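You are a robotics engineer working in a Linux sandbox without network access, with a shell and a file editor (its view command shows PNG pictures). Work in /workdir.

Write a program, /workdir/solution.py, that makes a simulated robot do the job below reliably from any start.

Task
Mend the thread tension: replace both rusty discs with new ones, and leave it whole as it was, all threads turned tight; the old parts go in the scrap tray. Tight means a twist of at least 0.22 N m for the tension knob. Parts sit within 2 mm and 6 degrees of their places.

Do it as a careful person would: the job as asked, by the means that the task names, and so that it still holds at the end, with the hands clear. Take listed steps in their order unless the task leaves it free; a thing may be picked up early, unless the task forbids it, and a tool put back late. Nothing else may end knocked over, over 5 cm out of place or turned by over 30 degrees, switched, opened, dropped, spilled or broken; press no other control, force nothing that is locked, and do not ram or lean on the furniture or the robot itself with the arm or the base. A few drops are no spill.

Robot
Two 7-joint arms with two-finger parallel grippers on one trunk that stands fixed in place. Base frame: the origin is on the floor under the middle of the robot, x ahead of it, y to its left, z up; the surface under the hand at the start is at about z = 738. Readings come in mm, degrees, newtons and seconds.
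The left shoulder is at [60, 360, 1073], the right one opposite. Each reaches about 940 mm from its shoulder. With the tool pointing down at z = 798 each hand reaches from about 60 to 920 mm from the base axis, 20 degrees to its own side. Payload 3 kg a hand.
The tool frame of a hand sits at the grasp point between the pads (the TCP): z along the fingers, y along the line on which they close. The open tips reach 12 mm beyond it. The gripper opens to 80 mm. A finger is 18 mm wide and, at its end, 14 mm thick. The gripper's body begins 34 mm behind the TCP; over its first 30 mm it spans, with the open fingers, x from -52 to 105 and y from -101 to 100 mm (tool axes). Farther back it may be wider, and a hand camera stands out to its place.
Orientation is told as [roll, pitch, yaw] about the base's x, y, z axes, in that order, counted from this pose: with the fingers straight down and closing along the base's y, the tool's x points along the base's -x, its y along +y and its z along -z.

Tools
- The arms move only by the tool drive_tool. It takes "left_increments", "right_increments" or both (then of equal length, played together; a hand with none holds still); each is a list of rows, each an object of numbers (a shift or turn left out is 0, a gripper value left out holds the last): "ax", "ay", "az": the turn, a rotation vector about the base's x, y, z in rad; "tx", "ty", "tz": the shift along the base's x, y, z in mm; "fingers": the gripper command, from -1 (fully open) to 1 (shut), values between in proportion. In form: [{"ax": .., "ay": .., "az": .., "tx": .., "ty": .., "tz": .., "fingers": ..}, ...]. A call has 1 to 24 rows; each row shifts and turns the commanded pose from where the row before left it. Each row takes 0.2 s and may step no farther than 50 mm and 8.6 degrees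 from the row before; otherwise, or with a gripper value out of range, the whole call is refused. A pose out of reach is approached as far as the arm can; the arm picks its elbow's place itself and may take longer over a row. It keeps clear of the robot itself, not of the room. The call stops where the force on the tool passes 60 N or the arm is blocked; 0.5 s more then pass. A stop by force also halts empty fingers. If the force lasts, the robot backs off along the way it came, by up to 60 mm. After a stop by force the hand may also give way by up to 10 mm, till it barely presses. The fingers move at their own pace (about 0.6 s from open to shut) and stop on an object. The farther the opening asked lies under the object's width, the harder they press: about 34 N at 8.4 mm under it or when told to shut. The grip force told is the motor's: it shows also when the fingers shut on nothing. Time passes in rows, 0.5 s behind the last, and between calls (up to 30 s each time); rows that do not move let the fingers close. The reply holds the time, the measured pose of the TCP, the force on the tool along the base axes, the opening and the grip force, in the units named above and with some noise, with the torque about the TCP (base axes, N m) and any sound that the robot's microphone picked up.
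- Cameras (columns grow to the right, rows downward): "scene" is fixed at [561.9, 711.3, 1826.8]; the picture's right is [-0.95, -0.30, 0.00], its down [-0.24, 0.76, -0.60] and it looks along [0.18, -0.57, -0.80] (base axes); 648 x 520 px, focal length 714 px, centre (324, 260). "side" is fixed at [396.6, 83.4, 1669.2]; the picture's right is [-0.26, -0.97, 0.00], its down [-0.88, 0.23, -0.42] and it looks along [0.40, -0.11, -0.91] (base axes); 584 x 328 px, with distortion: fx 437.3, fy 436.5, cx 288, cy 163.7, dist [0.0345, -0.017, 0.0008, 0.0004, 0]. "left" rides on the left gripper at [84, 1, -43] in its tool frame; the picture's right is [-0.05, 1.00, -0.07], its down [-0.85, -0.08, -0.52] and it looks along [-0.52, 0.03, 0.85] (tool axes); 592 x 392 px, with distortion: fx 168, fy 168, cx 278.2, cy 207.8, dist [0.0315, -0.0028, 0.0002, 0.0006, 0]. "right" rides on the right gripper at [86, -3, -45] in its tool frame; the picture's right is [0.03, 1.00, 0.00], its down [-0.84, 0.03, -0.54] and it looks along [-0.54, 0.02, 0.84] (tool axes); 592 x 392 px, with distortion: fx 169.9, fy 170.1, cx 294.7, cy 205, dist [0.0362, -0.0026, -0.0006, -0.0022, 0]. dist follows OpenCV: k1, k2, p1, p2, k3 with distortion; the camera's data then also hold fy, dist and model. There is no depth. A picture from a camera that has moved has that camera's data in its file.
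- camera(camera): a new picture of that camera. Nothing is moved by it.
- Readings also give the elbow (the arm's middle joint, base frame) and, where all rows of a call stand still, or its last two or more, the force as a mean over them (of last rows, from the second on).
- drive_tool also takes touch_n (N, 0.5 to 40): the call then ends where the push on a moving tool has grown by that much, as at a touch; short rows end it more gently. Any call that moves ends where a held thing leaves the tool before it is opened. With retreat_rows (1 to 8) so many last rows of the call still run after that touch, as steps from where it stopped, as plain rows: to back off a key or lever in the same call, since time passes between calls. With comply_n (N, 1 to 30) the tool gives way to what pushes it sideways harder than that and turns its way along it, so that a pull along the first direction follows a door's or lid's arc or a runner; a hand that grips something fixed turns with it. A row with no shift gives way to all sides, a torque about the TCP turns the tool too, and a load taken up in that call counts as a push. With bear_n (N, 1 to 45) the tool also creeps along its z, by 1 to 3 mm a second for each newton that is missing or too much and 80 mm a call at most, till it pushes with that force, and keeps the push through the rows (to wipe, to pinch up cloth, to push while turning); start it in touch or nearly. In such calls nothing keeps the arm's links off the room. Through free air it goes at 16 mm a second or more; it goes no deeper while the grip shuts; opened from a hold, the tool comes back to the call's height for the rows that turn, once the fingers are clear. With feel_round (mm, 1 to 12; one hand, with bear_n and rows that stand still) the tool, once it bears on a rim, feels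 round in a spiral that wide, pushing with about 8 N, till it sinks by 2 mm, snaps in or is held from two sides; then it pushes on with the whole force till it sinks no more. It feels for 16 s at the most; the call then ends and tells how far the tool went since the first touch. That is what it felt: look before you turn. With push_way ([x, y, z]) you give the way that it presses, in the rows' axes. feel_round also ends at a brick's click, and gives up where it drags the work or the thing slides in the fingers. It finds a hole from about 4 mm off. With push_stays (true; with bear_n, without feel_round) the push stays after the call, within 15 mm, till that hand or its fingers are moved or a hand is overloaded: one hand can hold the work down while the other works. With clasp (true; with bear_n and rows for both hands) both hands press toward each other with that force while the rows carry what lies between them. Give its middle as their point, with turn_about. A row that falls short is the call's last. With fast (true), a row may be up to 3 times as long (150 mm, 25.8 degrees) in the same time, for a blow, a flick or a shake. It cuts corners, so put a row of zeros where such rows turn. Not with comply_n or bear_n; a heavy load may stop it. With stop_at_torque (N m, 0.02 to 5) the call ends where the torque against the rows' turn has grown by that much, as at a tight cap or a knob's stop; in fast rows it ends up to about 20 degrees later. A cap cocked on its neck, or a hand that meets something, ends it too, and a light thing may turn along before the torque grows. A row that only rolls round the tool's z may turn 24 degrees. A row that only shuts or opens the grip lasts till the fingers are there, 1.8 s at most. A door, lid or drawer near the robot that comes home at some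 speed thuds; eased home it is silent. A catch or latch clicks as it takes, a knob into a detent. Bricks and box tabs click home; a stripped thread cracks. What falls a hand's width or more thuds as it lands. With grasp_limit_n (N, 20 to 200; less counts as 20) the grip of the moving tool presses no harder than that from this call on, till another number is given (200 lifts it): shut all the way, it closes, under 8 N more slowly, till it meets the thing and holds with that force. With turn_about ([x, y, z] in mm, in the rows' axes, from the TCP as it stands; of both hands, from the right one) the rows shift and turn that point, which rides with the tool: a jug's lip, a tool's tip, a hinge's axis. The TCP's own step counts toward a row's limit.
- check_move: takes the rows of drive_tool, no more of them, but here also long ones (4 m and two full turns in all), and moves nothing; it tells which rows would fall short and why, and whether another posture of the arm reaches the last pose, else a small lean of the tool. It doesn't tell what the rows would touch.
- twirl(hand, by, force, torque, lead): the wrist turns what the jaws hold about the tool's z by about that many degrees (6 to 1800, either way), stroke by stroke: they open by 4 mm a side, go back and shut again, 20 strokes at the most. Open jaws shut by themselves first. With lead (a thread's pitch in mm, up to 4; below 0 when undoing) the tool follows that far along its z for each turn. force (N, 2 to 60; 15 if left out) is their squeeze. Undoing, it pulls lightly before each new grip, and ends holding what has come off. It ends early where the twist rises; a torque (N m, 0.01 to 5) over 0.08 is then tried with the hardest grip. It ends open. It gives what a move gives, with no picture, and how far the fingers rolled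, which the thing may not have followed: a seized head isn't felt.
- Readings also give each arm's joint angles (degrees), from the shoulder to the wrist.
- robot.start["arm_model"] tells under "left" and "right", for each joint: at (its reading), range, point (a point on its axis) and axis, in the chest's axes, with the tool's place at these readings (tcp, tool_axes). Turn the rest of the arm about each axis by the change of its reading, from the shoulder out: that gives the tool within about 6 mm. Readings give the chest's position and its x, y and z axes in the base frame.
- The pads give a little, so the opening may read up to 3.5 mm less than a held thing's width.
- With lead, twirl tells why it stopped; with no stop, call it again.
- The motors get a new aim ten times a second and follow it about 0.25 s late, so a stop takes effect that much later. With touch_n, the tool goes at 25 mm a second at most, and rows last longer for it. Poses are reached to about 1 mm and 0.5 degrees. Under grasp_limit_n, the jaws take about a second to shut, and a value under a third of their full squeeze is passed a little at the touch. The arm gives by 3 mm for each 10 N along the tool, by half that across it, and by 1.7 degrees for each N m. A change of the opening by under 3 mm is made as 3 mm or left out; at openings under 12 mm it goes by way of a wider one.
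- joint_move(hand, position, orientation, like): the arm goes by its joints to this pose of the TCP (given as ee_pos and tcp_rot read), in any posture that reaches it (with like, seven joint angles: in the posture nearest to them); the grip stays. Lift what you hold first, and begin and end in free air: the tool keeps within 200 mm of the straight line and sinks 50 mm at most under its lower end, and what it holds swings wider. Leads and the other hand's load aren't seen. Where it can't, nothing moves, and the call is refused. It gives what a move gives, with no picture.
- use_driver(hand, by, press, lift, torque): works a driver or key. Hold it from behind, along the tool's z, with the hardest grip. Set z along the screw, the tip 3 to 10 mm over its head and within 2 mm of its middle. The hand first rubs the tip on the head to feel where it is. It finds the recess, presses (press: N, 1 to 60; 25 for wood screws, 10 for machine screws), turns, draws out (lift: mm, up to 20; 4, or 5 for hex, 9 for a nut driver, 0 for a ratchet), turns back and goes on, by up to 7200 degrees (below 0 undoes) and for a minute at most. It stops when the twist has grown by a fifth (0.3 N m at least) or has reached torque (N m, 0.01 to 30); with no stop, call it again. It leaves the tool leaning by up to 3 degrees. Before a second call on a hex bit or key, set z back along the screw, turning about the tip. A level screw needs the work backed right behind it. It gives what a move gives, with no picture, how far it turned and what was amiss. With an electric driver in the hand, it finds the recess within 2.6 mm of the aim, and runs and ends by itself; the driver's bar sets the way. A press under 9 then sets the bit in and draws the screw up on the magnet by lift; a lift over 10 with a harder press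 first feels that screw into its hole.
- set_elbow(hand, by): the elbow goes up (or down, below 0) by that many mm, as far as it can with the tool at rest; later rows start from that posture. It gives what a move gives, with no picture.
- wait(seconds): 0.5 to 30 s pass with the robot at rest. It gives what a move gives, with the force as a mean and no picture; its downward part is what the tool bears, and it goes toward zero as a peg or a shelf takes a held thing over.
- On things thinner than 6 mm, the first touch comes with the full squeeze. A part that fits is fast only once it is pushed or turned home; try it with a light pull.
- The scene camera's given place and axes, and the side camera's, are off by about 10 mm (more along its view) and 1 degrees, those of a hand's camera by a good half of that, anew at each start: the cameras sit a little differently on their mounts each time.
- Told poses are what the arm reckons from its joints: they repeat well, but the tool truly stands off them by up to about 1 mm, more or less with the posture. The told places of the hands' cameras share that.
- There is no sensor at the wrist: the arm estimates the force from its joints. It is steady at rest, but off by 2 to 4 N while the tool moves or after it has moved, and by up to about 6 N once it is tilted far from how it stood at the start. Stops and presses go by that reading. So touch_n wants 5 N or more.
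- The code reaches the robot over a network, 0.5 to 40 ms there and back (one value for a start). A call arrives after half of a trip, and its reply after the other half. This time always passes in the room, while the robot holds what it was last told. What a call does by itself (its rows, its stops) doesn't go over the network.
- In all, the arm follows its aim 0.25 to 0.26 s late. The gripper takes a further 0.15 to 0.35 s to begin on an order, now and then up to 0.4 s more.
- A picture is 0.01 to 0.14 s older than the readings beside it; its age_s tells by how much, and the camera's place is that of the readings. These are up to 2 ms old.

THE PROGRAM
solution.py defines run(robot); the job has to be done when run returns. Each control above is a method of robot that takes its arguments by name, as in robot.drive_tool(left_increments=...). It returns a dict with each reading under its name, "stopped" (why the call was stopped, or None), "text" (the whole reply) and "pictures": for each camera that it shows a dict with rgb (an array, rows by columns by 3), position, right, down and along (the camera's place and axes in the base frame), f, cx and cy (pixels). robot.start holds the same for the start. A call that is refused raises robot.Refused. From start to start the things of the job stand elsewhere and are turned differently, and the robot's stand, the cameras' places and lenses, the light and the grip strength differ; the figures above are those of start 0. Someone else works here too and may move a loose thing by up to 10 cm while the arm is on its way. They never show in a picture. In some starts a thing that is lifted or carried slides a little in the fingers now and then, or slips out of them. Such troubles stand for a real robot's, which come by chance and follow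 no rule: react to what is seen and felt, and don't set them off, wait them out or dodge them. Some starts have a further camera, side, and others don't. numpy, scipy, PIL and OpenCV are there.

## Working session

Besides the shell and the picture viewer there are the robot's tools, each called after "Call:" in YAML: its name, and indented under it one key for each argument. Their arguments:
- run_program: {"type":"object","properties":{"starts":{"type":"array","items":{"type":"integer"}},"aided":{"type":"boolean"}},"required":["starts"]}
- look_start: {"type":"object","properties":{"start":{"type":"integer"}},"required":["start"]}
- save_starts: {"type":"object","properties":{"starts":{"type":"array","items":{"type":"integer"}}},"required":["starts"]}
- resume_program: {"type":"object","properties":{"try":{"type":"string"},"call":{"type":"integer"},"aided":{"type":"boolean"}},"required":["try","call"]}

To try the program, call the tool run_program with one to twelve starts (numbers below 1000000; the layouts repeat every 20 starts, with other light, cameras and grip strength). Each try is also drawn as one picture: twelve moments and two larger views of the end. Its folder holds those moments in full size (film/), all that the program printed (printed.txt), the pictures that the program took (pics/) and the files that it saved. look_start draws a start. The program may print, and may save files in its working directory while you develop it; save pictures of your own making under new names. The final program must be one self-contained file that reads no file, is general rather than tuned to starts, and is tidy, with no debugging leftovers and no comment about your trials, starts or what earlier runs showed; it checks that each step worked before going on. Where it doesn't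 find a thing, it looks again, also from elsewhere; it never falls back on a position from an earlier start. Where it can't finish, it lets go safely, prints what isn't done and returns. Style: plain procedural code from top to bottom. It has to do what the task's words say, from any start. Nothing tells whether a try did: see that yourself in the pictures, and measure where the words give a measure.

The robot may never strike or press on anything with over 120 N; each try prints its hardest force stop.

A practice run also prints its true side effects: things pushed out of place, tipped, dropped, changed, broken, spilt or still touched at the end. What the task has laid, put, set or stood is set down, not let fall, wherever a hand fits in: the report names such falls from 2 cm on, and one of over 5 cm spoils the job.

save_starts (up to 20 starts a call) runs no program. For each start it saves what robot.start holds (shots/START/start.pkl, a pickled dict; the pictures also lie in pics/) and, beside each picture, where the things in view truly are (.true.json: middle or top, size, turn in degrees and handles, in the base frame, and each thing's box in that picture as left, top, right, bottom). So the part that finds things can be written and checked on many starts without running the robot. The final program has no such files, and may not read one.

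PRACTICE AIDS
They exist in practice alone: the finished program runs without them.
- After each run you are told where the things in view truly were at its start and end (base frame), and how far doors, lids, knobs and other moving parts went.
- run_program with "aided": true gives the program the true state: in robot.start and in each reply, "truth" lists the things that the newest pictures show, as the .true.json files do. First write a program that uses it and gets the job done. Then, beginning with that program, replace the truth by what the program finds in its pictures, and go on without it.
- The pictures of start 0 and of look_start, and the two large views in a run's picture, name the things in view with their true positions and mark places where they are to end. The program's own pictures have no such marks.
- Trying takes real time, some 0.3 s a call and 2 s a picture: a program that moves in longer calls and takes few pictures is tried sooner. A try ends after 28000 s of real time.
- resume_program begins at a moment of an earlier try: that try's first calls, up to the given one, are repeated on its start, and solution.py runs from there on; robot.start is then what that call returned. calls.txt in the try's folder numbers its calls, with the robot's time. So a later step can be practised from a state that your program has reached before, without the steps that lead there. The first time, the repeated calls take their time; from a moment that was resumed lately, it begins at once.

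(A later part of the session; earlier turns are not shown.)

```bash
cd /workdir; grep -v "\['stops so far: 1, the hardest at 60 N'\]" runs/012_start14/printed.txt | sed -n '35,44p' | cut -c1-110; grep -B3 -A2 " 310.5 s" runs/012_start14/calls.txt
cat > data.py <<'E'
import pickle,glob,numpy as np,cv2
def logs(pat='runs/01[12]_*'):
    for d in sorted(glob.glob(pat)):
        yield d.split('/')[-1],pickle.load(open(d+'/log.pkl','rb'))
def tile(ims,cols,out='/tmp/a.png'):
    h=max(i.shape[0] for i in ims);w=max(i.shape[1] for i in ims)
    W=np.zeros((h*((len(ims)+cols-1)//cols),w*cols,3),np.uint8)
    for i,im in enumerate(ims):
        if im.ndim==2: im=np.dstack([im]*3)
        W[i//cols*h:i//cols*h+im.shape[0],i%cols*w:i%cols*w+im.shape[1]]=np.clip(im,0,255)
    cv2.imwrite(out,W[...,::-1])
def lab(im,t):
    im=np.ascontiguousarray(np.clip(im,0,255).astype(np.uint8)); cv2.putText(im,t,(2,12),0,.4,(255,255,0)); return im
E
python3 -c "
from data import *
ims=[]
for n,L in logs():
    if 'start9' in n: continue
    g=lambda t,i=0:[e for e in L if e['tag']==t][i]['pic']['rgb']
    for t,i in (('peg',0),('prepick',-3),('prepick',-1)):
        ims.append(lab(cv2.resize(g(t,i)[190:300,235:345],None,fx=1.9,fy=1.9,interpolation=cv2.INTER_CUBIC),n[4:]))
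tile(ims,9)
ims=[]
for n,L in list(logs())[:12]:
    ims.append(lab(cv2.resize([e for e in L if e['tag']=='survey'][0]['pic']['rgb'],None,fx=.8,fy=.8),n[4:]))
tile(ims,4,'/tmp/b.png')
"
```

```text
   try 4.5 [-0.4 -0.9] True 12.5
   try -4.5 [-0.5 -1.1] True 12.1
   down True 41.6
placed 301.8 gap 70.2 []
   !! 310.5 ['stops so far: 1, the hardest at 60 N', 'stopped in row 8 (left hand): the force on the tool pass
gripped 312.0 gap 31.2 [('n disc', [-1, 0, 10], 0)]
lifted 314.7 gap 31.2 [('n disc', [-1, 0, 10], 0)]
carried 317.2 gap 31.2 [('n disc', [-1, 0, 10], 0)]
gripped 344.1 gap 31.2 [('n disc', [1, 0, 10], 0)]
over 348.1 gap 31.2 [('n disc', [1, 0, 10], 0)]
220 306.7 s drive_tool
221 306.7 s camera
222 308.3 s drive_tool
223 310.5 s drive_tool
224 312.0 s drive_tool
225 312.0 s camera
```

View /tmp/a.png

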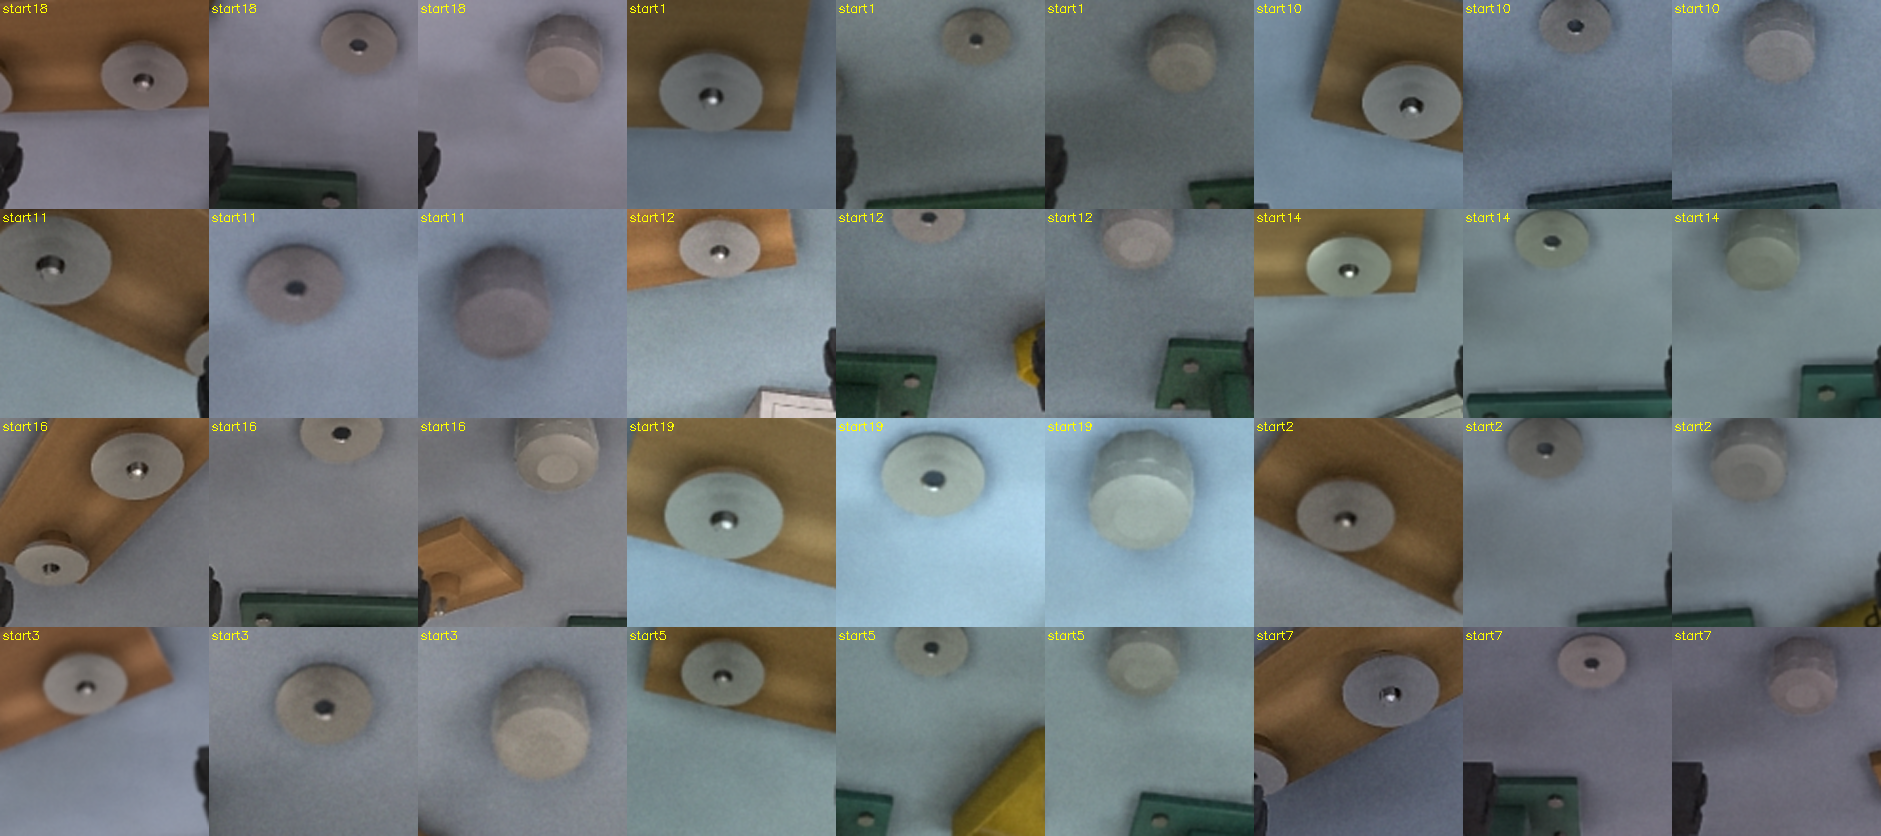

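View /tmp/b.png

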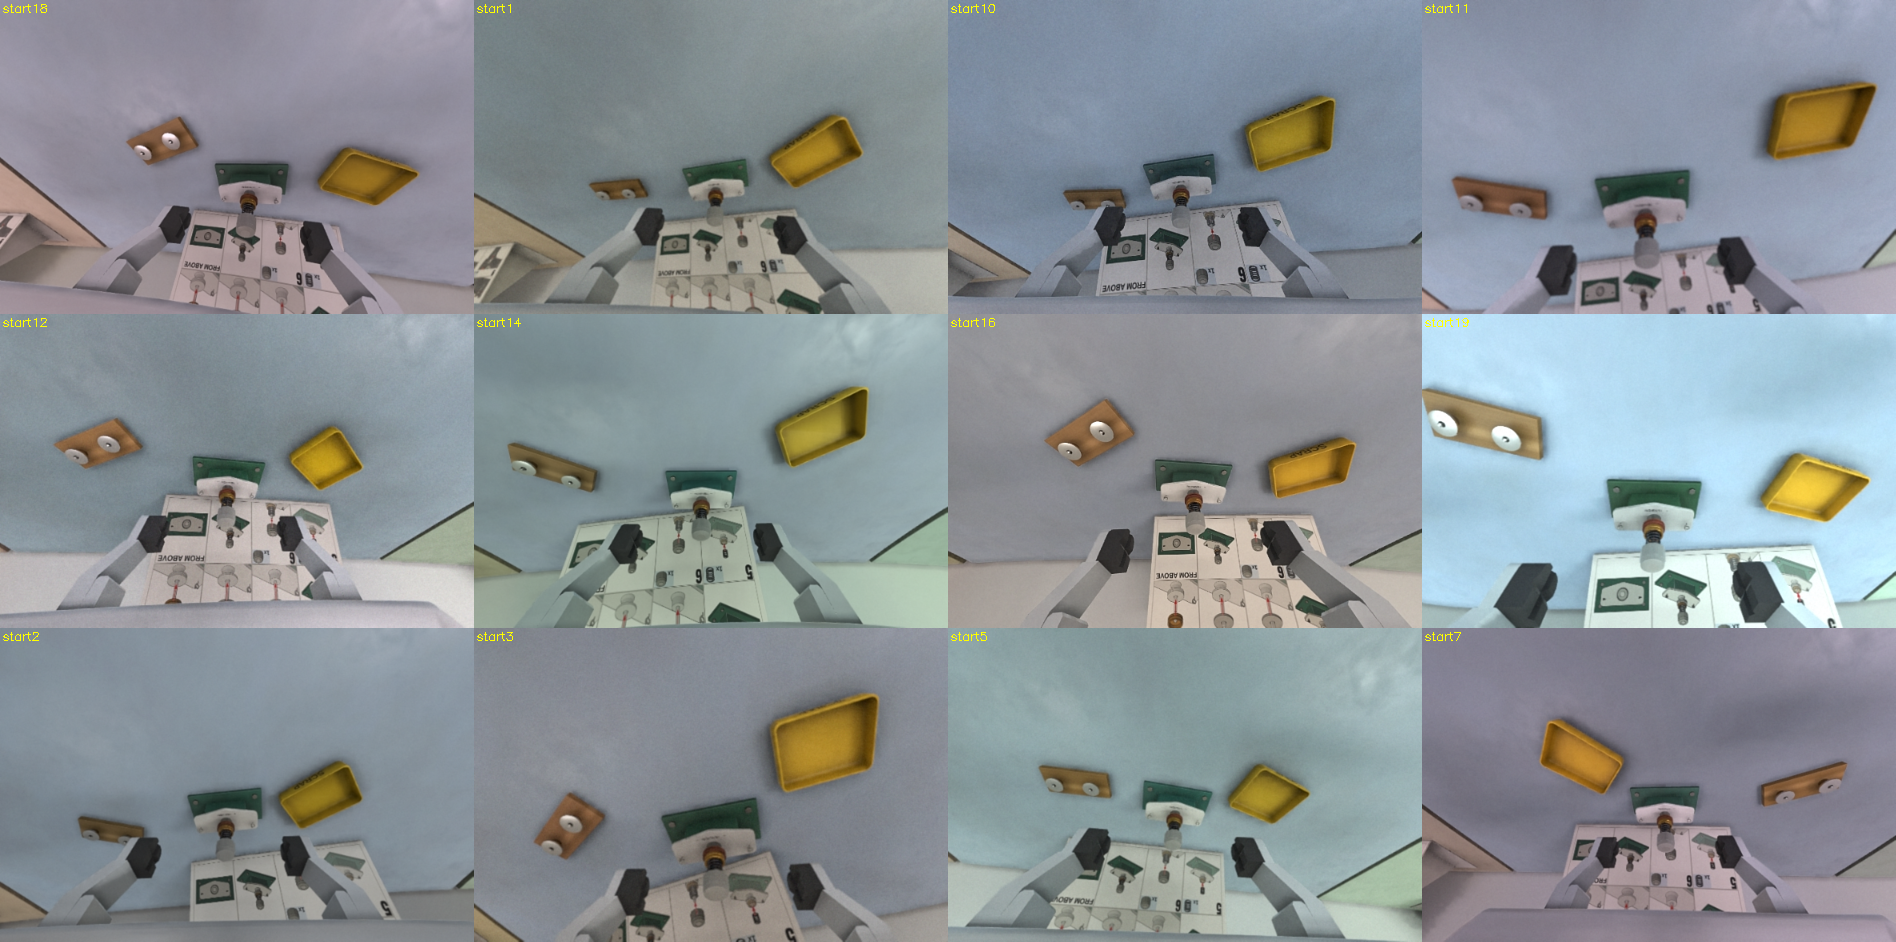

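```bash
cd /workdir; cat > t1.py <<'E'
from data import *
from scipy.spatial.transform import Rotation as Rot
def proj(pic,P):
    R=np.array([pic['right'],pic['down'],pic['along']]); q=(np.atleast_2d(P)-pic['position'])@R.T
    K=np.array([[pic['f'],0,pic['cx']],[0,pic.get('fy',pic['f']),pic['cy']],[0,0,1]])
    return cv2.projectPoints(q,np.zeros(3),np.zeros(3),K,np.array(pic.get('dist',np.zeros(5)),float))[0].reshape(-1,2)
def feat(rgb):
    g=np.log(cv2.GaussianBlur(rgb.astype(np.float32),(0,0),1)+8)
    F=np.dstack([g.mean(2),g[...,0]-g[...,1],g[...,1]-g[...,2]]); m=np.median(F[:200].reshape(-1,3),0); return F-m,m
if __name__=='__main__':
  ims=[]
  for n,L in logs():
    if 'start9' in n: continue
    e=[e for e in L if e['tag']=='put'][-1]; F,m=feat(e['pic']['rgb'])
    print(n[4:],e['pic']['rgb'].shape,e['pic']['f'],e['pic'].get('model'),np.round(e['pic'].get('dist',[0,0])[:2],2),np.round(m,2))
    if n[9:] in('1','16','19','12','7','14'):
        c=lambda a:a[90:340,130:460]
        ims+= [lab(c(e['pic']['rgb']),n),c(128+F[...,0]*120),c(128+F[...,1]*400),c(128+F[...,2]*400),c(128+(F[...,1]+F[...,2])*400)]
  tile(ims,5)
  import pickle
  print(set((c,p['rgb'].shape,p.get('model')) for s in range(40) for c,p in pickle.load(open(f'shots/{s}/start.pkl','rb'))['pictures'].items()))
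E
python3 t1.py | cut -c1-900
```

```text
start18 (392, 592, 3) 169.6 radial [ 0.04 -0.  ] [ 5.06  0.02 -0.09]
start1 (392, 592, 3) 197.4 radial [ 0.03 -0.01] [ 4.94 -0.1  -0.1 ]
start10 (392, 592, 3) 204.3 radial [-0.02  0.01] [ 5.06 -0.14 -0.1 ]
start11 (392, 592, 3) 239.2 radial [ 0.05 -0.03] [ 4.97 -0.09 -0.05]
start12 (392, 592, 3) 189.2 radial [ 0.04 -0.  ] [ 5.06 -0.08 -0.05]
start14 (392, 592, 3) 173.2 radial [-0.01  0.01] [ 5.01 -0.12 -0.03]
start16 (392, 592, 3) 187.3 radial [0.04 0.01] [ 5.01 -0.   -0.04]
start19 (392, 592, 3) 230.2 radial [ 0.01 -0.01] [ 5.18 -0.19 -0.09]
start2 (392, 592, 3) 217.9 radial [ 0.02 -0.01] [ 5.24 -0.05 -0.03]
start3 (392, 592, 3) 185.7 radial [0.04 0.01] [ 5.07 -0.04 -0.1 ]
start5 (392, 592, 3) 182.1 radial [-0.  0.] [ 5.1  -0.13 -0.01]
start7 (392, 592, 3) 178.8 radial [-0.02  0.  ] [ 4.75 -0.06 -0.14]
{('right', (392, 592, 3), 'radial'), ('side', (328, 584, 3), 'radial'), ('left', (392, 592, 3), 'radial'), ('scene', (520, 648, 3), None)}
```

View /tmp/a.png

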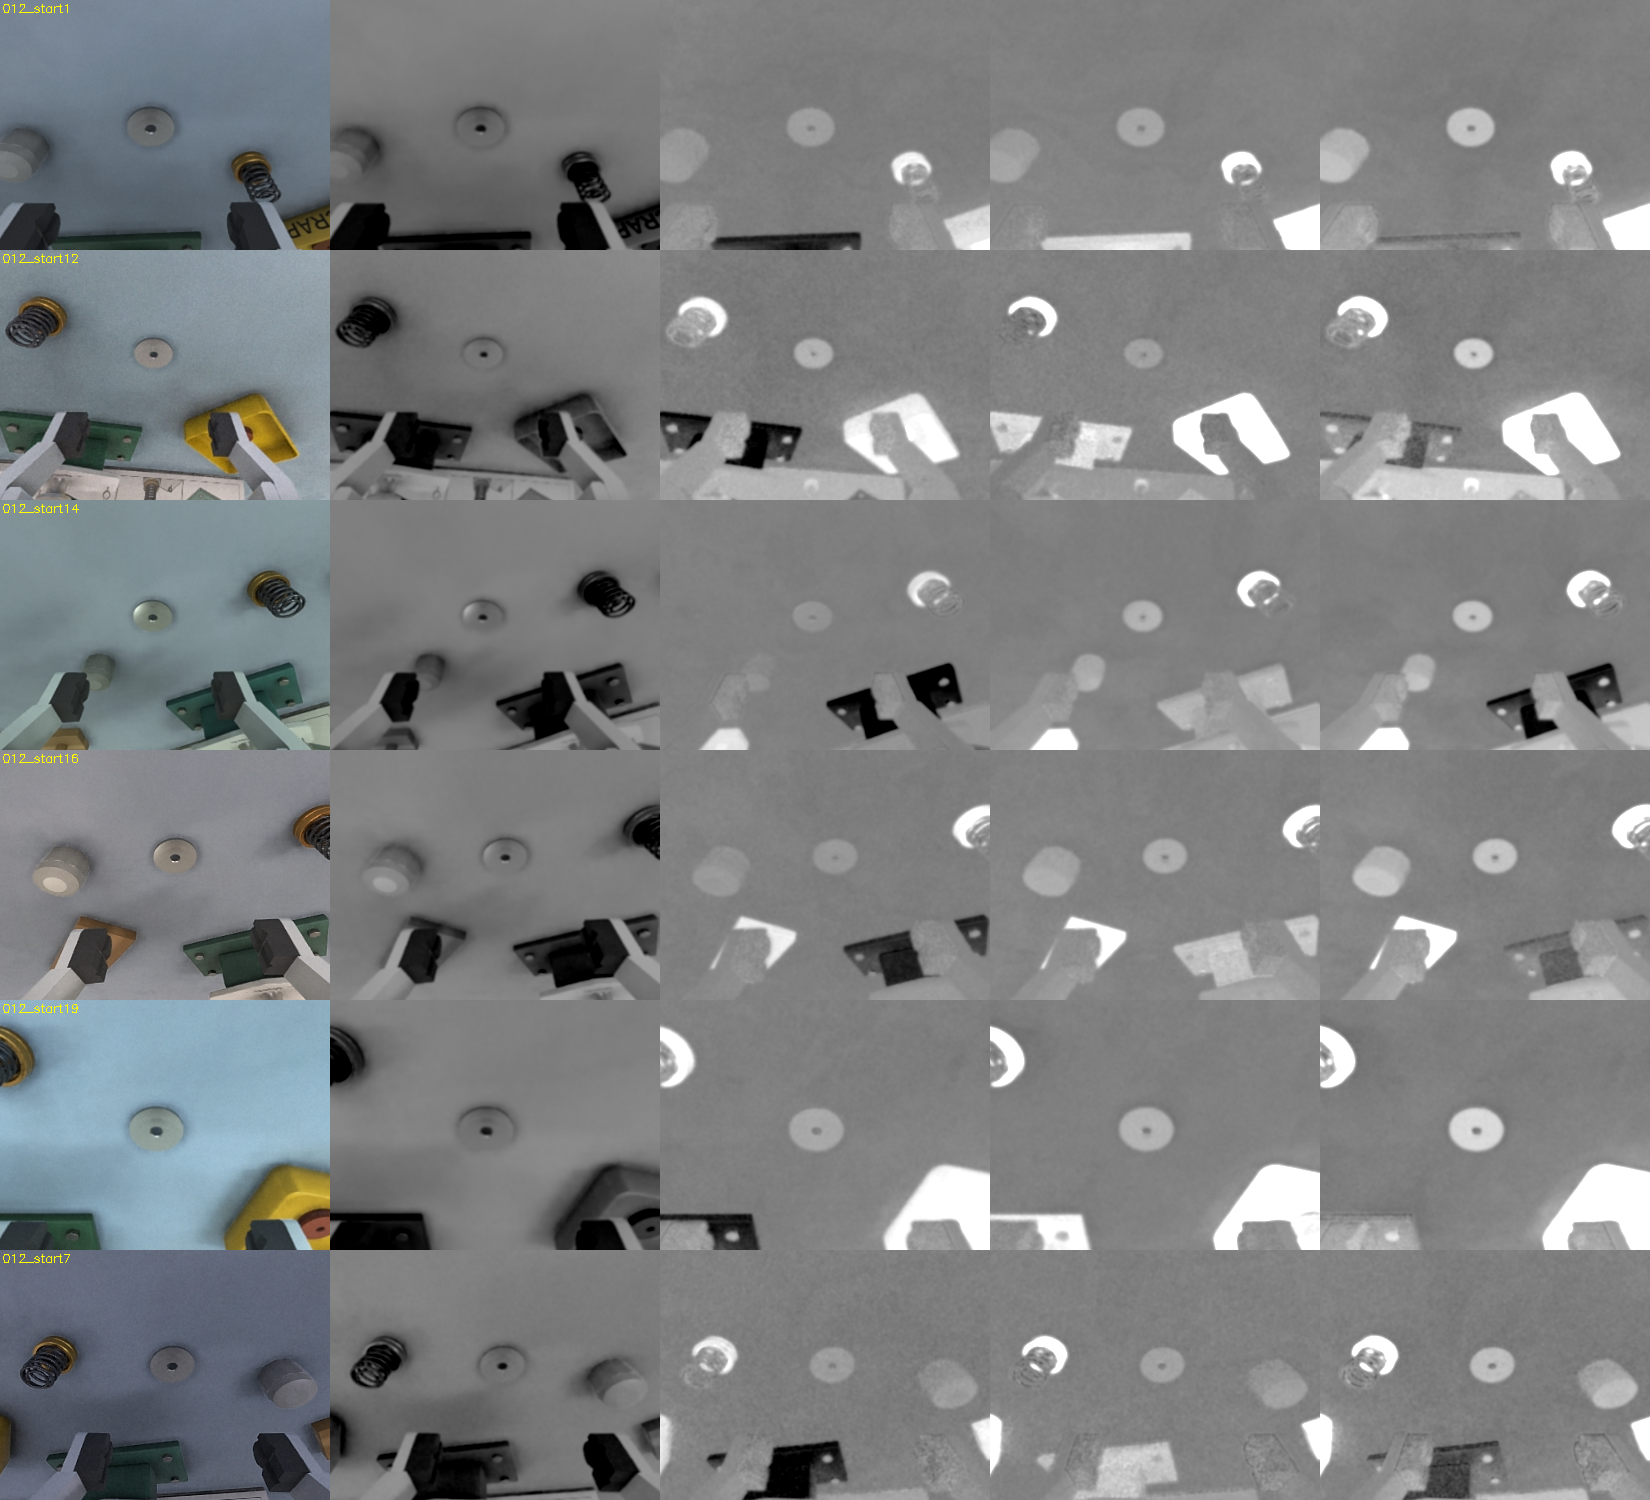

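```bash
cd /workdir && ls && cat aided1.py
```

```text
aided1.py
data.py
lib0.py
mont.py
pics
runs
shots
solution.py
start0
t1.py
truth.py
import numpy as np, cv2, pickle
from scipy.spatial.transform import Rotation as Rot
DOWN=np.diag([-1.,1,-1])
now={}; aim={}; LOG=[]
def note(r):
    now.update(r)
    ex=[l for l in r['text'].split('\n') if not l.startswith(('left_','right_','time','chest','taken')) and 'joints allow' not in l and 'as much as was asked' not in l]
    if ex: print('   !!',now['time'],ex)
    return r
def att(yaw,lean): return Rot.from_euler('yz',[-lean,yaw],degrees=True).as_matrix()@DOWN
def pos(h): return np.array(now[h+'_ee_pos'],float)
def rot(h): return Rot.from_euler('xyz',now[h+'_tcp_rot'],degrees=True).as_matrix()@DOWN
def gap(h): return now[h+'_finger_gap']
def move(h,xy=None,z=None,yaw=None,lean=None,step=40,turn=8,opening=None,still=0,**kw):
    a=aim[h]; p0=a['p']
    p1=np.r_[p0[:2] if xy is None else xy[:2],p0[2] if z is None else z]
    y0,l0=a['yaw'],a['lean']; y1=y0 if yaw is None else yaw; l1=l0 if lean is None else lean
    n=int(max(1,np.ceil(np.linalg.norm(p1-p0)/step),np.ceil(np.hypot(y1-y0,l1-l0)/turn)))
    rows=[]; R=a['R']
    for i in range(1,n+1):
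        R1=att(y0+(y1-y0)*i/n,l0+(l1-l0)*i/n)
        rows.append(dict(zip(['tx','ty','tz','ax','ay','az'],map(float,np.r_[(p1-p0)/n,Rot.from_matrix(R1@R.T).as_rotvec()])))); R=R1
    if opening is not None: rows[0]['fingers']=1-opening/40
    rows+=[{}]*still
    a.update(p=p1,yaw=y1,lean=l1,R=R)
    for i in range(0,len(rows),24):
        r=note(bot.drive_tool(**{h+'_increments':rows[i:i+24]},**kw))
        if r['stopped']:
            u=(p1-p0)/max(np.linalg.norm(p1-p0),1e-6)
            if "row's line" in r['stopped'] and y0==y1 and l0==l1: a['p']=p0+u*((pos(h)-p0)@u)
            else: a.update(p=pos(h),R=rot(h),yaw=now[h+'_tcp_rot'][2],lean=-now[h+'_tcp_rot'][1])
            return False
    return True
def grip(h,g):
    note(bot.drive_tool(**{h+'_increments':[{'fingers':1-g/40},{},{}]})); return gap(h)
def snap(h,tag):
    r=note(bot.camera(camera=h))
    LOG.append(dict(tag=tag,h=h,pic=r['pictures'][h],truth=r['truth'],now={k:v for k,v in now.items() if k.startswith(('left','right','time'))}))
    return r['truth']
def T(tr,name): return [t for t in tr if t['name']==name and 'centre' in t]
def rep(h,tag,*names):
    tr=snap(h,tag); o=[]
    for n in names:
        for t in T(tr,n):
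            d=rot(h).T@(np.array(t['centre'])-pos(h))
            if n!='tension disc' or np.linalg.norm(d)<25 or gap(h)<5: o.append((n[-6:],[int(round(v)) for v in d],t['tilt']))
    print(tag,now['time'],'gap',gap(h),o)
    if tag in('lifted','carried','off','over') and gap(h)<20:
        print('   !! DROPPED'); move(h,z=900,lean=0); bot.wait(seconds=3); snap(h,'drop'); print(snap('scene','drop')); raise StopIteration
    return tr
SH={'left':np.array([60,360.]),'right':np.array([60,-360.])}
def dist(h,p): return np.linalg.norm(np.array(p[:2])-SH[h])
def azim(h,p): d=np.array(p[:2])-SH[h]; return float(np.clip(np.degrees(np.arctan2(d[1],d[0])),-30,30))
def needlean(h,p,z):
    for l in range(0,40):
        t=np.radians(l)
        if np.hypot(dist(h,p)-207*np.sin(t)-88*np.cos(t),z+207*np.cos(t)-88*np.sin(t)-1073)<712: return l
    return 99
def home(h):
    move(h,z=max(aim[h]['p'][2],950)); move(h,[470,380*(1 if h=='left' else -1)],1020,0,0)
def touch(h,z,f=6): return not move(h,z=z,step=2,touch_n=f)
def job():
    tr=bot.start['truth']
    for h in SH: aim[h]=dict(p=pos(h),R=rot(h),yaw=0.,lean=0.)
    for h in SH: home(h); tr=tr+snap(h,'home')
    snap('scene','scene')
    k=T(tr,'tension knob')[0]; c=np.array(k['centre'][:2]); tray=T(tr,'scrap tray')[0]; tab=tray['foot_top_z'][0]
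    s=(min(t['foot_top_z'][0] for t in T(tr,'rusty disc'))-tab)/56
    pegs=np.array(T(tr,'tension disc')[0]['centre'])
    h=min(SH,key=lambda h:dist(h,c)); o='left' if h=='right' else 'right'; Y=azim(h,c); HI=tab+114*s+35
    print('main',h,dist(h,c),'s',s,'tab',tab)
    move(h,c-[120,0],tab+200,0); tr2=snap(h,'survey'); print([ (t['centre'],t['yaw'],t['size']) for t in T(tr+tr2,'leaflet')][:1])
    obst=[(np.array(t['centre'][:2]),r) for n,r in (('scrap tray',135),('tension disc',105),('tension knob',165)) for t in T(tr,n)]
    spots=[]
    for i in range(3):
        C=[c+[dx,dy] for dx in range(-260,-100,10) for dy in range(-200,201,10)]
        C=[q for q in C if all(np.linalg.norm(q-p)>r for p,r in obst)]
        q=min(C,key=lambda q:np.linalg.norm(q-c)+.3*abs(q[1])); spots.append(q); obst.append((q,80))
    move(h,spots[0],tab+120); snap(h,'fingers'); grip(h,44); snap(h,'fingers'); grip(h,16); snap(h,'fingers')
    move(h,z=tab+25); touch(h,tab); print('table',pos(h)[2]-tab); zt=pos(h)[2]
    move(h,z=HI); move(h,c,opening=70,still=2); snap(h,'stack'); grip(h,4); touch(h,tab+100); print('knobtop',pos(h)[2]-zt,(pos(h)[2]-zt)/s); ztop=pos(h)[2]-12
    move(h,z=ztop+18,opening=48); move(h,yaw=-90,turn=20); move(h,z=ztop-6*s,step=8,still=2)
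    for i in range(20):
        g=grip(h,0); a=pos(h); move(h,z=aim[h]['p'][2]+.5,yaw=90,turn=20,still=2); b=pos(h); z=aim[h]['p'][2]
        if i<6: c=((a+b)/2)[:2]
        if i==0: print('knob gap',g,g/s,now[h+'_finger_force'])
        if i>6:
            move(h,z=z+5,step=1.5,still=2)
            if pos(h)[2]-b[2]>3: break
        move(h,c,z); grip(h,g+14); move(h,yaw=-90,turn=20)
    print('strokes',i+1,c-k['centre'][:2],'rise',z-ztop+6*s); N=i+1
    def put(h,q,z,*names):
        rep(h,'lifted',*names)
        move(h,q,lean=needlean(h,q,z)); move(h,z=z+14); rep(h,'carried',*names); touch(h,z-8); g=gap(h); grip(h,g+12); move(h,z=zt+60,opening=70,still=1); snap(h,'put'); move(h,z=HI)
    move(h,z=HI,step=8); move(h,yaw=0,turn=20); put(h,spots[2],zt+5,'tension knob')
    move(h,c,opening=27.5*s,still=2); snap(h,'noknob'); move(h,z=tab+88*s+12,step=10); touch(h,tab+60*s+12); print('disc top',(pos(h)[2]-zt)/s); zd=pos(h)[2]-12
    move(h,z=zd+13.3,still=2); print('cup gap',grip(h,0)/s); move(h,z=HI,step=8); put(h,spots[1],zt+1,'spring cup','tension spring')
    move(h,c,opening=4,still=3); touch(h,tab+90*s); zs=pos(h)[2]-12; print('stud',(pos(h)[2]-zt)/s,zs-zd); move(h,z=HI,opening=70,still=3);snap(h,'nocup')
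    L=30; Ya=np.clip(Y,-20,20); move(h,yaw=Ya,lean=L,opening=30*s+12); ax=att(Ya,L)[:,2]; P=np.r_[c,zd-3.8*s]-7*ax
    move(h,P); move(h,z=P[2]+15,step=12); print('lean free',move(h,z=P[2],step=3,touch_n=8,still=2)); print('old gap',grip(h,0)/s); rep(h,'leaned','rusty disc')
    print('slid off',move(h,z=zs+20,step=4,touch_n=15)); move(h,z=HI); tr=rep(h,'off','rusty disc')
    tray=(T(snap('scene','scene'),'scrap tray') or [tray])[0]
    def lay(q,z):
        move(h,q,yaw=azim(h,q),lean=14); move(h,z=z+25); rep(h,'carried','rusty disc'); touch(h,z); grip(h,gap(h)+10); move(h,z=zt+60); rep(h,'put','rusty disc'); move(h,z=HI)
    def pick(h,name,q,dz,cross=True,n=0):
        move(h,q,yaw=0,lean=0,opening=70); move(h,z=zt+60,still=1); tr=T(snap(h,'prepick'),name)
        t=min(tr,key=lambda t:np.linalg.norm(t['centre'][:2]-q)); q2=np.array(t['centre'][:2])
        if np.linalg.norm(q2-q)>8: print('   !! MOVED',name,q2-q,t['tilt'])
        if cross:
            move(h,q2,yaw=90,opening=46); move(h,z=zt+8,step=15); touch(h,zt-5); move(h,z=pos(h)[2]+dz,still=1); grip(h,0); q2[0]=pos(h)[0]; grip(h,44); move(h,z=zt+8); move(h,yaw=0,turn=20); move(h,q2)
        else: move(h,q2,opening=46); move(h,z=zt+8,step=15)
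        touch(h,zt-5); move(h,z=pos(h)[2]+dz,still=1); grip(h,0); off=q2[0]-pos(h)[0]; rep(h,'gripped',name)
        if gap(h)<10 and n<2: print('   !! MISSED',name); move(h,z=zt+60); return pick(h,name,q,dz,cross,n+1)
        move(h,z=HI,step=25); return off
    if needlean(h,tray['centre'],tab+16)<=14: lay(tray['centre'],zt)
    else:
        lay(spots[0],zt-4); home(h); move(o,spots[0],HI); pick(o,'rusty disc',spots[0],.7,False); put(o,tray['centre'],zt+4,'rusty disc'); home(o); move(h,spots[0],HI)
    move(h,c,yaw=0,lean=0,opening=70,still=2); snap(h,'bare')
    def thread(off,zlo,*names):
        move(h,c-[off,0],yaw=0,lean=0); move(h,z=zs+24); rep(h,'over',*names)
        for i,d in enumerate((0,0,1.5,-1.5,3,-3,4.5,-4.5)):
            move(h,c+[d-off,0],zs+20,still=2); e=pos(h)[:2]-aim[h]['p'][:2]
            st=touch(h,zs+(6 if names[0]=='tension knob' else 3),7); print('   try',d,np.round(e,1),st,round(pos(h)[2]-zs,1))
            if not st or names[0]=='tension knob' and pos(h)[2]-zs<12.5: break
            move(h,z=zs+20)
        if names[0]!='tension knob':
            st=not move(h,z=zlo,step=4,touch_n=10); print('   down',st,round(pos(h)[2]-12-zd,1)); grip(h,gap(h)+10); move(h,z=HI,step=15); grip(h,70); rep(h,'placed',*names)
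    for j in range(2):
        f=h if needlean(h,pegs,tab+30)<3 else o
        if f!=h: home(h)
        move(f,pegs[:2]-[40,0],HI,azim(f,pegs),0,opening=70,still=2); D=[t for t in T(snap(f,'pegs'),'tension disc') if t['centre'][2]<tab+40]
        t=min(D,key=lambda t:dist(f,t['centre'])); q=np.array(t['centre']); L=needlean(f,q,tab+30)
        move(f,q,zt+60,lean=L,still=1); t=min(T(snap(f,'peg'),'tension disc'),key=lambda t:np.linalg.norm(t['centre']-q))
        if np.linalg.norm(t['centre']-q)>3: print('   !! MOVED pegs',t['centre']-q)
        q=np.array(t['centre'])-8*aim[f]['R'][:,2]; pegs=q
        move(f,q,opening=46,still=2); move(f,z=q[2],step=10,still=1); grip(f,0); rep(f,'gripped','tension disc'); move(f,z=q[2]+15,step=4); move(f,z=HI); put(f,spots[0],zt,'tension disc')
        if f!=h: home(f); move(h,spots[0],HI)
        thread(pick(h,'tension disc',spots[0],.6),zs-32.5,'tension disc')
    thread(pick(h,'spring cup',spots[1],1),zd+12,'spring cup','tension spring')
    thread(pick(h,'tension knob',spots[2],4),0,'tension knob')
    move(h,z=aim[h]['p'][2]-2.5,yaw=-90,turn=10); z=pos(h)[2]
    for i in range(N+3):
        move(h,c,z); grip(h,44); move(h,yaw=90,turn=20,still=1); grip(h,0); z-=.5; o=[]
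        for y in ((-90,) if i<N-2 else (50,5,-40,-90)): move(h,z=z-(2 if i==0 else 0),yaw=y,turn=15,still=2); o.append((now[h+'_torque'][2],gap(h)))
        print(i,o,end=' ')
    grip(h,44); move(h,z=HI,opening=70); tr=snap(h,'end'); print('\nEND',[(t['name'][-6:],np.round(np.array(t['centre'])-k['centre']).tolist(),t['tilt']) for t in tr if t['name'][:3] in('ten','spr')])
    home(h)
def run(robot):
    global bot
    bot=robot; note(robot.start)
    try: job()
    except StopIteration: pass
    finally: pickle.dump(LOG,open('log.pkl','wb'))
```

```bash
cd /workdir && cat data.py t1.py truth.py mont.py; ls runs; ls runs/012_start1; nproc; free -g
```

```text
import pickle,glob,numpy as np,cv2
def logs(pat='runs/01[12]_*'):
    for d in sorted(glob.glob(pat)):
        yield d.split('/')[-1],pickle.load(open(d+'/log.pkl','rb'))
def tile(ims,cols,out='/tmp/a.png'):
    h=max(i.shape[0] for i in ims);w=max(i.shape[1] for i in ims)
    W=np.zeros((h*((len(ims)+cols-1)//cols),w*cols,3),np.uint8)
    for i,im in enumerate(ims):
        if im.ndim==2: im=np.dstack([im]*3)
        W[i//cols*h:i//cols*h+im.shape[0],i%cols*w:i%cols*w+im.shape[1]]=np.clip(im,0,255)
    cv2.imwrite(out,W[...,::-1])
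def lab(im,t):
    im=np.ascontiguousarray(np.clip(im,0,255).astype(np.uint8)); cv2.putText(im,t,(2,12),0,.4,(255,255,0)); return im
from data import *
from scipy.spatial.transform import Rotation as Rot
def proj(pic,P):
    R=np.array([pic['right'],pic['down'],pic['along']]); q=(np.atleast_2d(P)-pic['position'])@R.T
    K=np.array([[pic['f'],0,pic['cx']],[0,pic.get('fy',pic['f']),pic['cy']],[0,0,1]])
    return cv2.projectPoints(q,np.zeros(3),np.zeros(3),K,np.array(pic.get('dist',np.zeros(5)),float))[0].reshape(-1,2)
def feat(rgb):
    g=np.log(cv2.GaussianBlur(rgb.astype(np.float32),(0,0),1)+8)
    F=np.dstack([g.mean(2),g[...,0]-g[...,1],g[...,1]-g[...,2]]); m=np.median(F[:200].reshape(-1,3),0); return F-m,m
if __name__=='__main__':
  ims=[]
  for n,L in logs():
    if 'start9' in n: continue
    e=[e for e in L if e['tag']=='put'][-1]; F,m=feat(e['pic']['rgb'])
    print(n[4:],e['pic']['rgb'].shape,e['pic']['f'],e['pic'].get('model'),np.round(e['pic'].get('dist',[0,0])[:2],2),np.round(m,2))
    if n[9:] in('1','16','19','12','7','14'):
        c=lambda a:a[90:340,130:460]
        ims+= [lab(c(e['pic']['rgb']),n),c(128+F[...,0]*120),c(128+F[...,1]*400),c(128+F[...,2]*400),c(128+(F[...,1]+F[...,2])*400)]
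  tile(ims,5)
  import pickle
  print(set((c,p['rgb'].shape,p.get('model')) for s in range(40) for c,p in pickle.load(open(f'shots/{s}/start.pkl','rb'))['pictures'].items()))
import json,glob,pickle
def things(s):
    T={}
    for f in glob.glob(f'shots/{s}/pics/*.true.json'):
        for t in json.load(open(f))['things']:
            t=dict(t); t.pop('box',None); T[json.dumps(t)]=t
    return list(T.values())
import sys
from PIL import Image, ImageDraw
# mont.py out cols scale x0,y0,x1,y1 files...
out,cols,sc,box=sys.argv[1:5]; fs=sys.argv[5:]; cols=int(cols); sc=float(sc)
ims=[]
for f in fs:
    im=Image.open(f).convert('RGB')
    if box!='-': im=im.crop(tuple(map(int,box.split(','))))
    im=im.resize((int(im.width*sc),int(im.height*sc)),Image.BICUBIC)
    ImageDraw.Draw(im).text((3,3),'/'.join(f.split('/')[-3:]),fill=(255,255,0))
    ims.append(im)
w=max(i.width for i in ims);h=max(i.height for i in ims)
W=Image.new('RGB',(w*cols,h*((len(ims)+cols-1)//cols)))
for i,im in enumerate(ims): W.paste(im,(i%cols*w,i//cols*h))
W.save(out)
002_start0
003_start0
004_start0
005_start0
007_start0
008_start0
009_start0
010_start0
011_start18
012_start1
012_start10
012_start11
012_start12
012_start14
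012_start16
012_start19
012_start2
012_start3
012_start5
012_start7
012_start9
calls.txt
film
film.png
log.pkl
pics
printed.txt
solution.py
2
               total        used        free      shared  buff/cache   available
Mem:               3           0           2           0           0           3
Swap:              0           0           0
```

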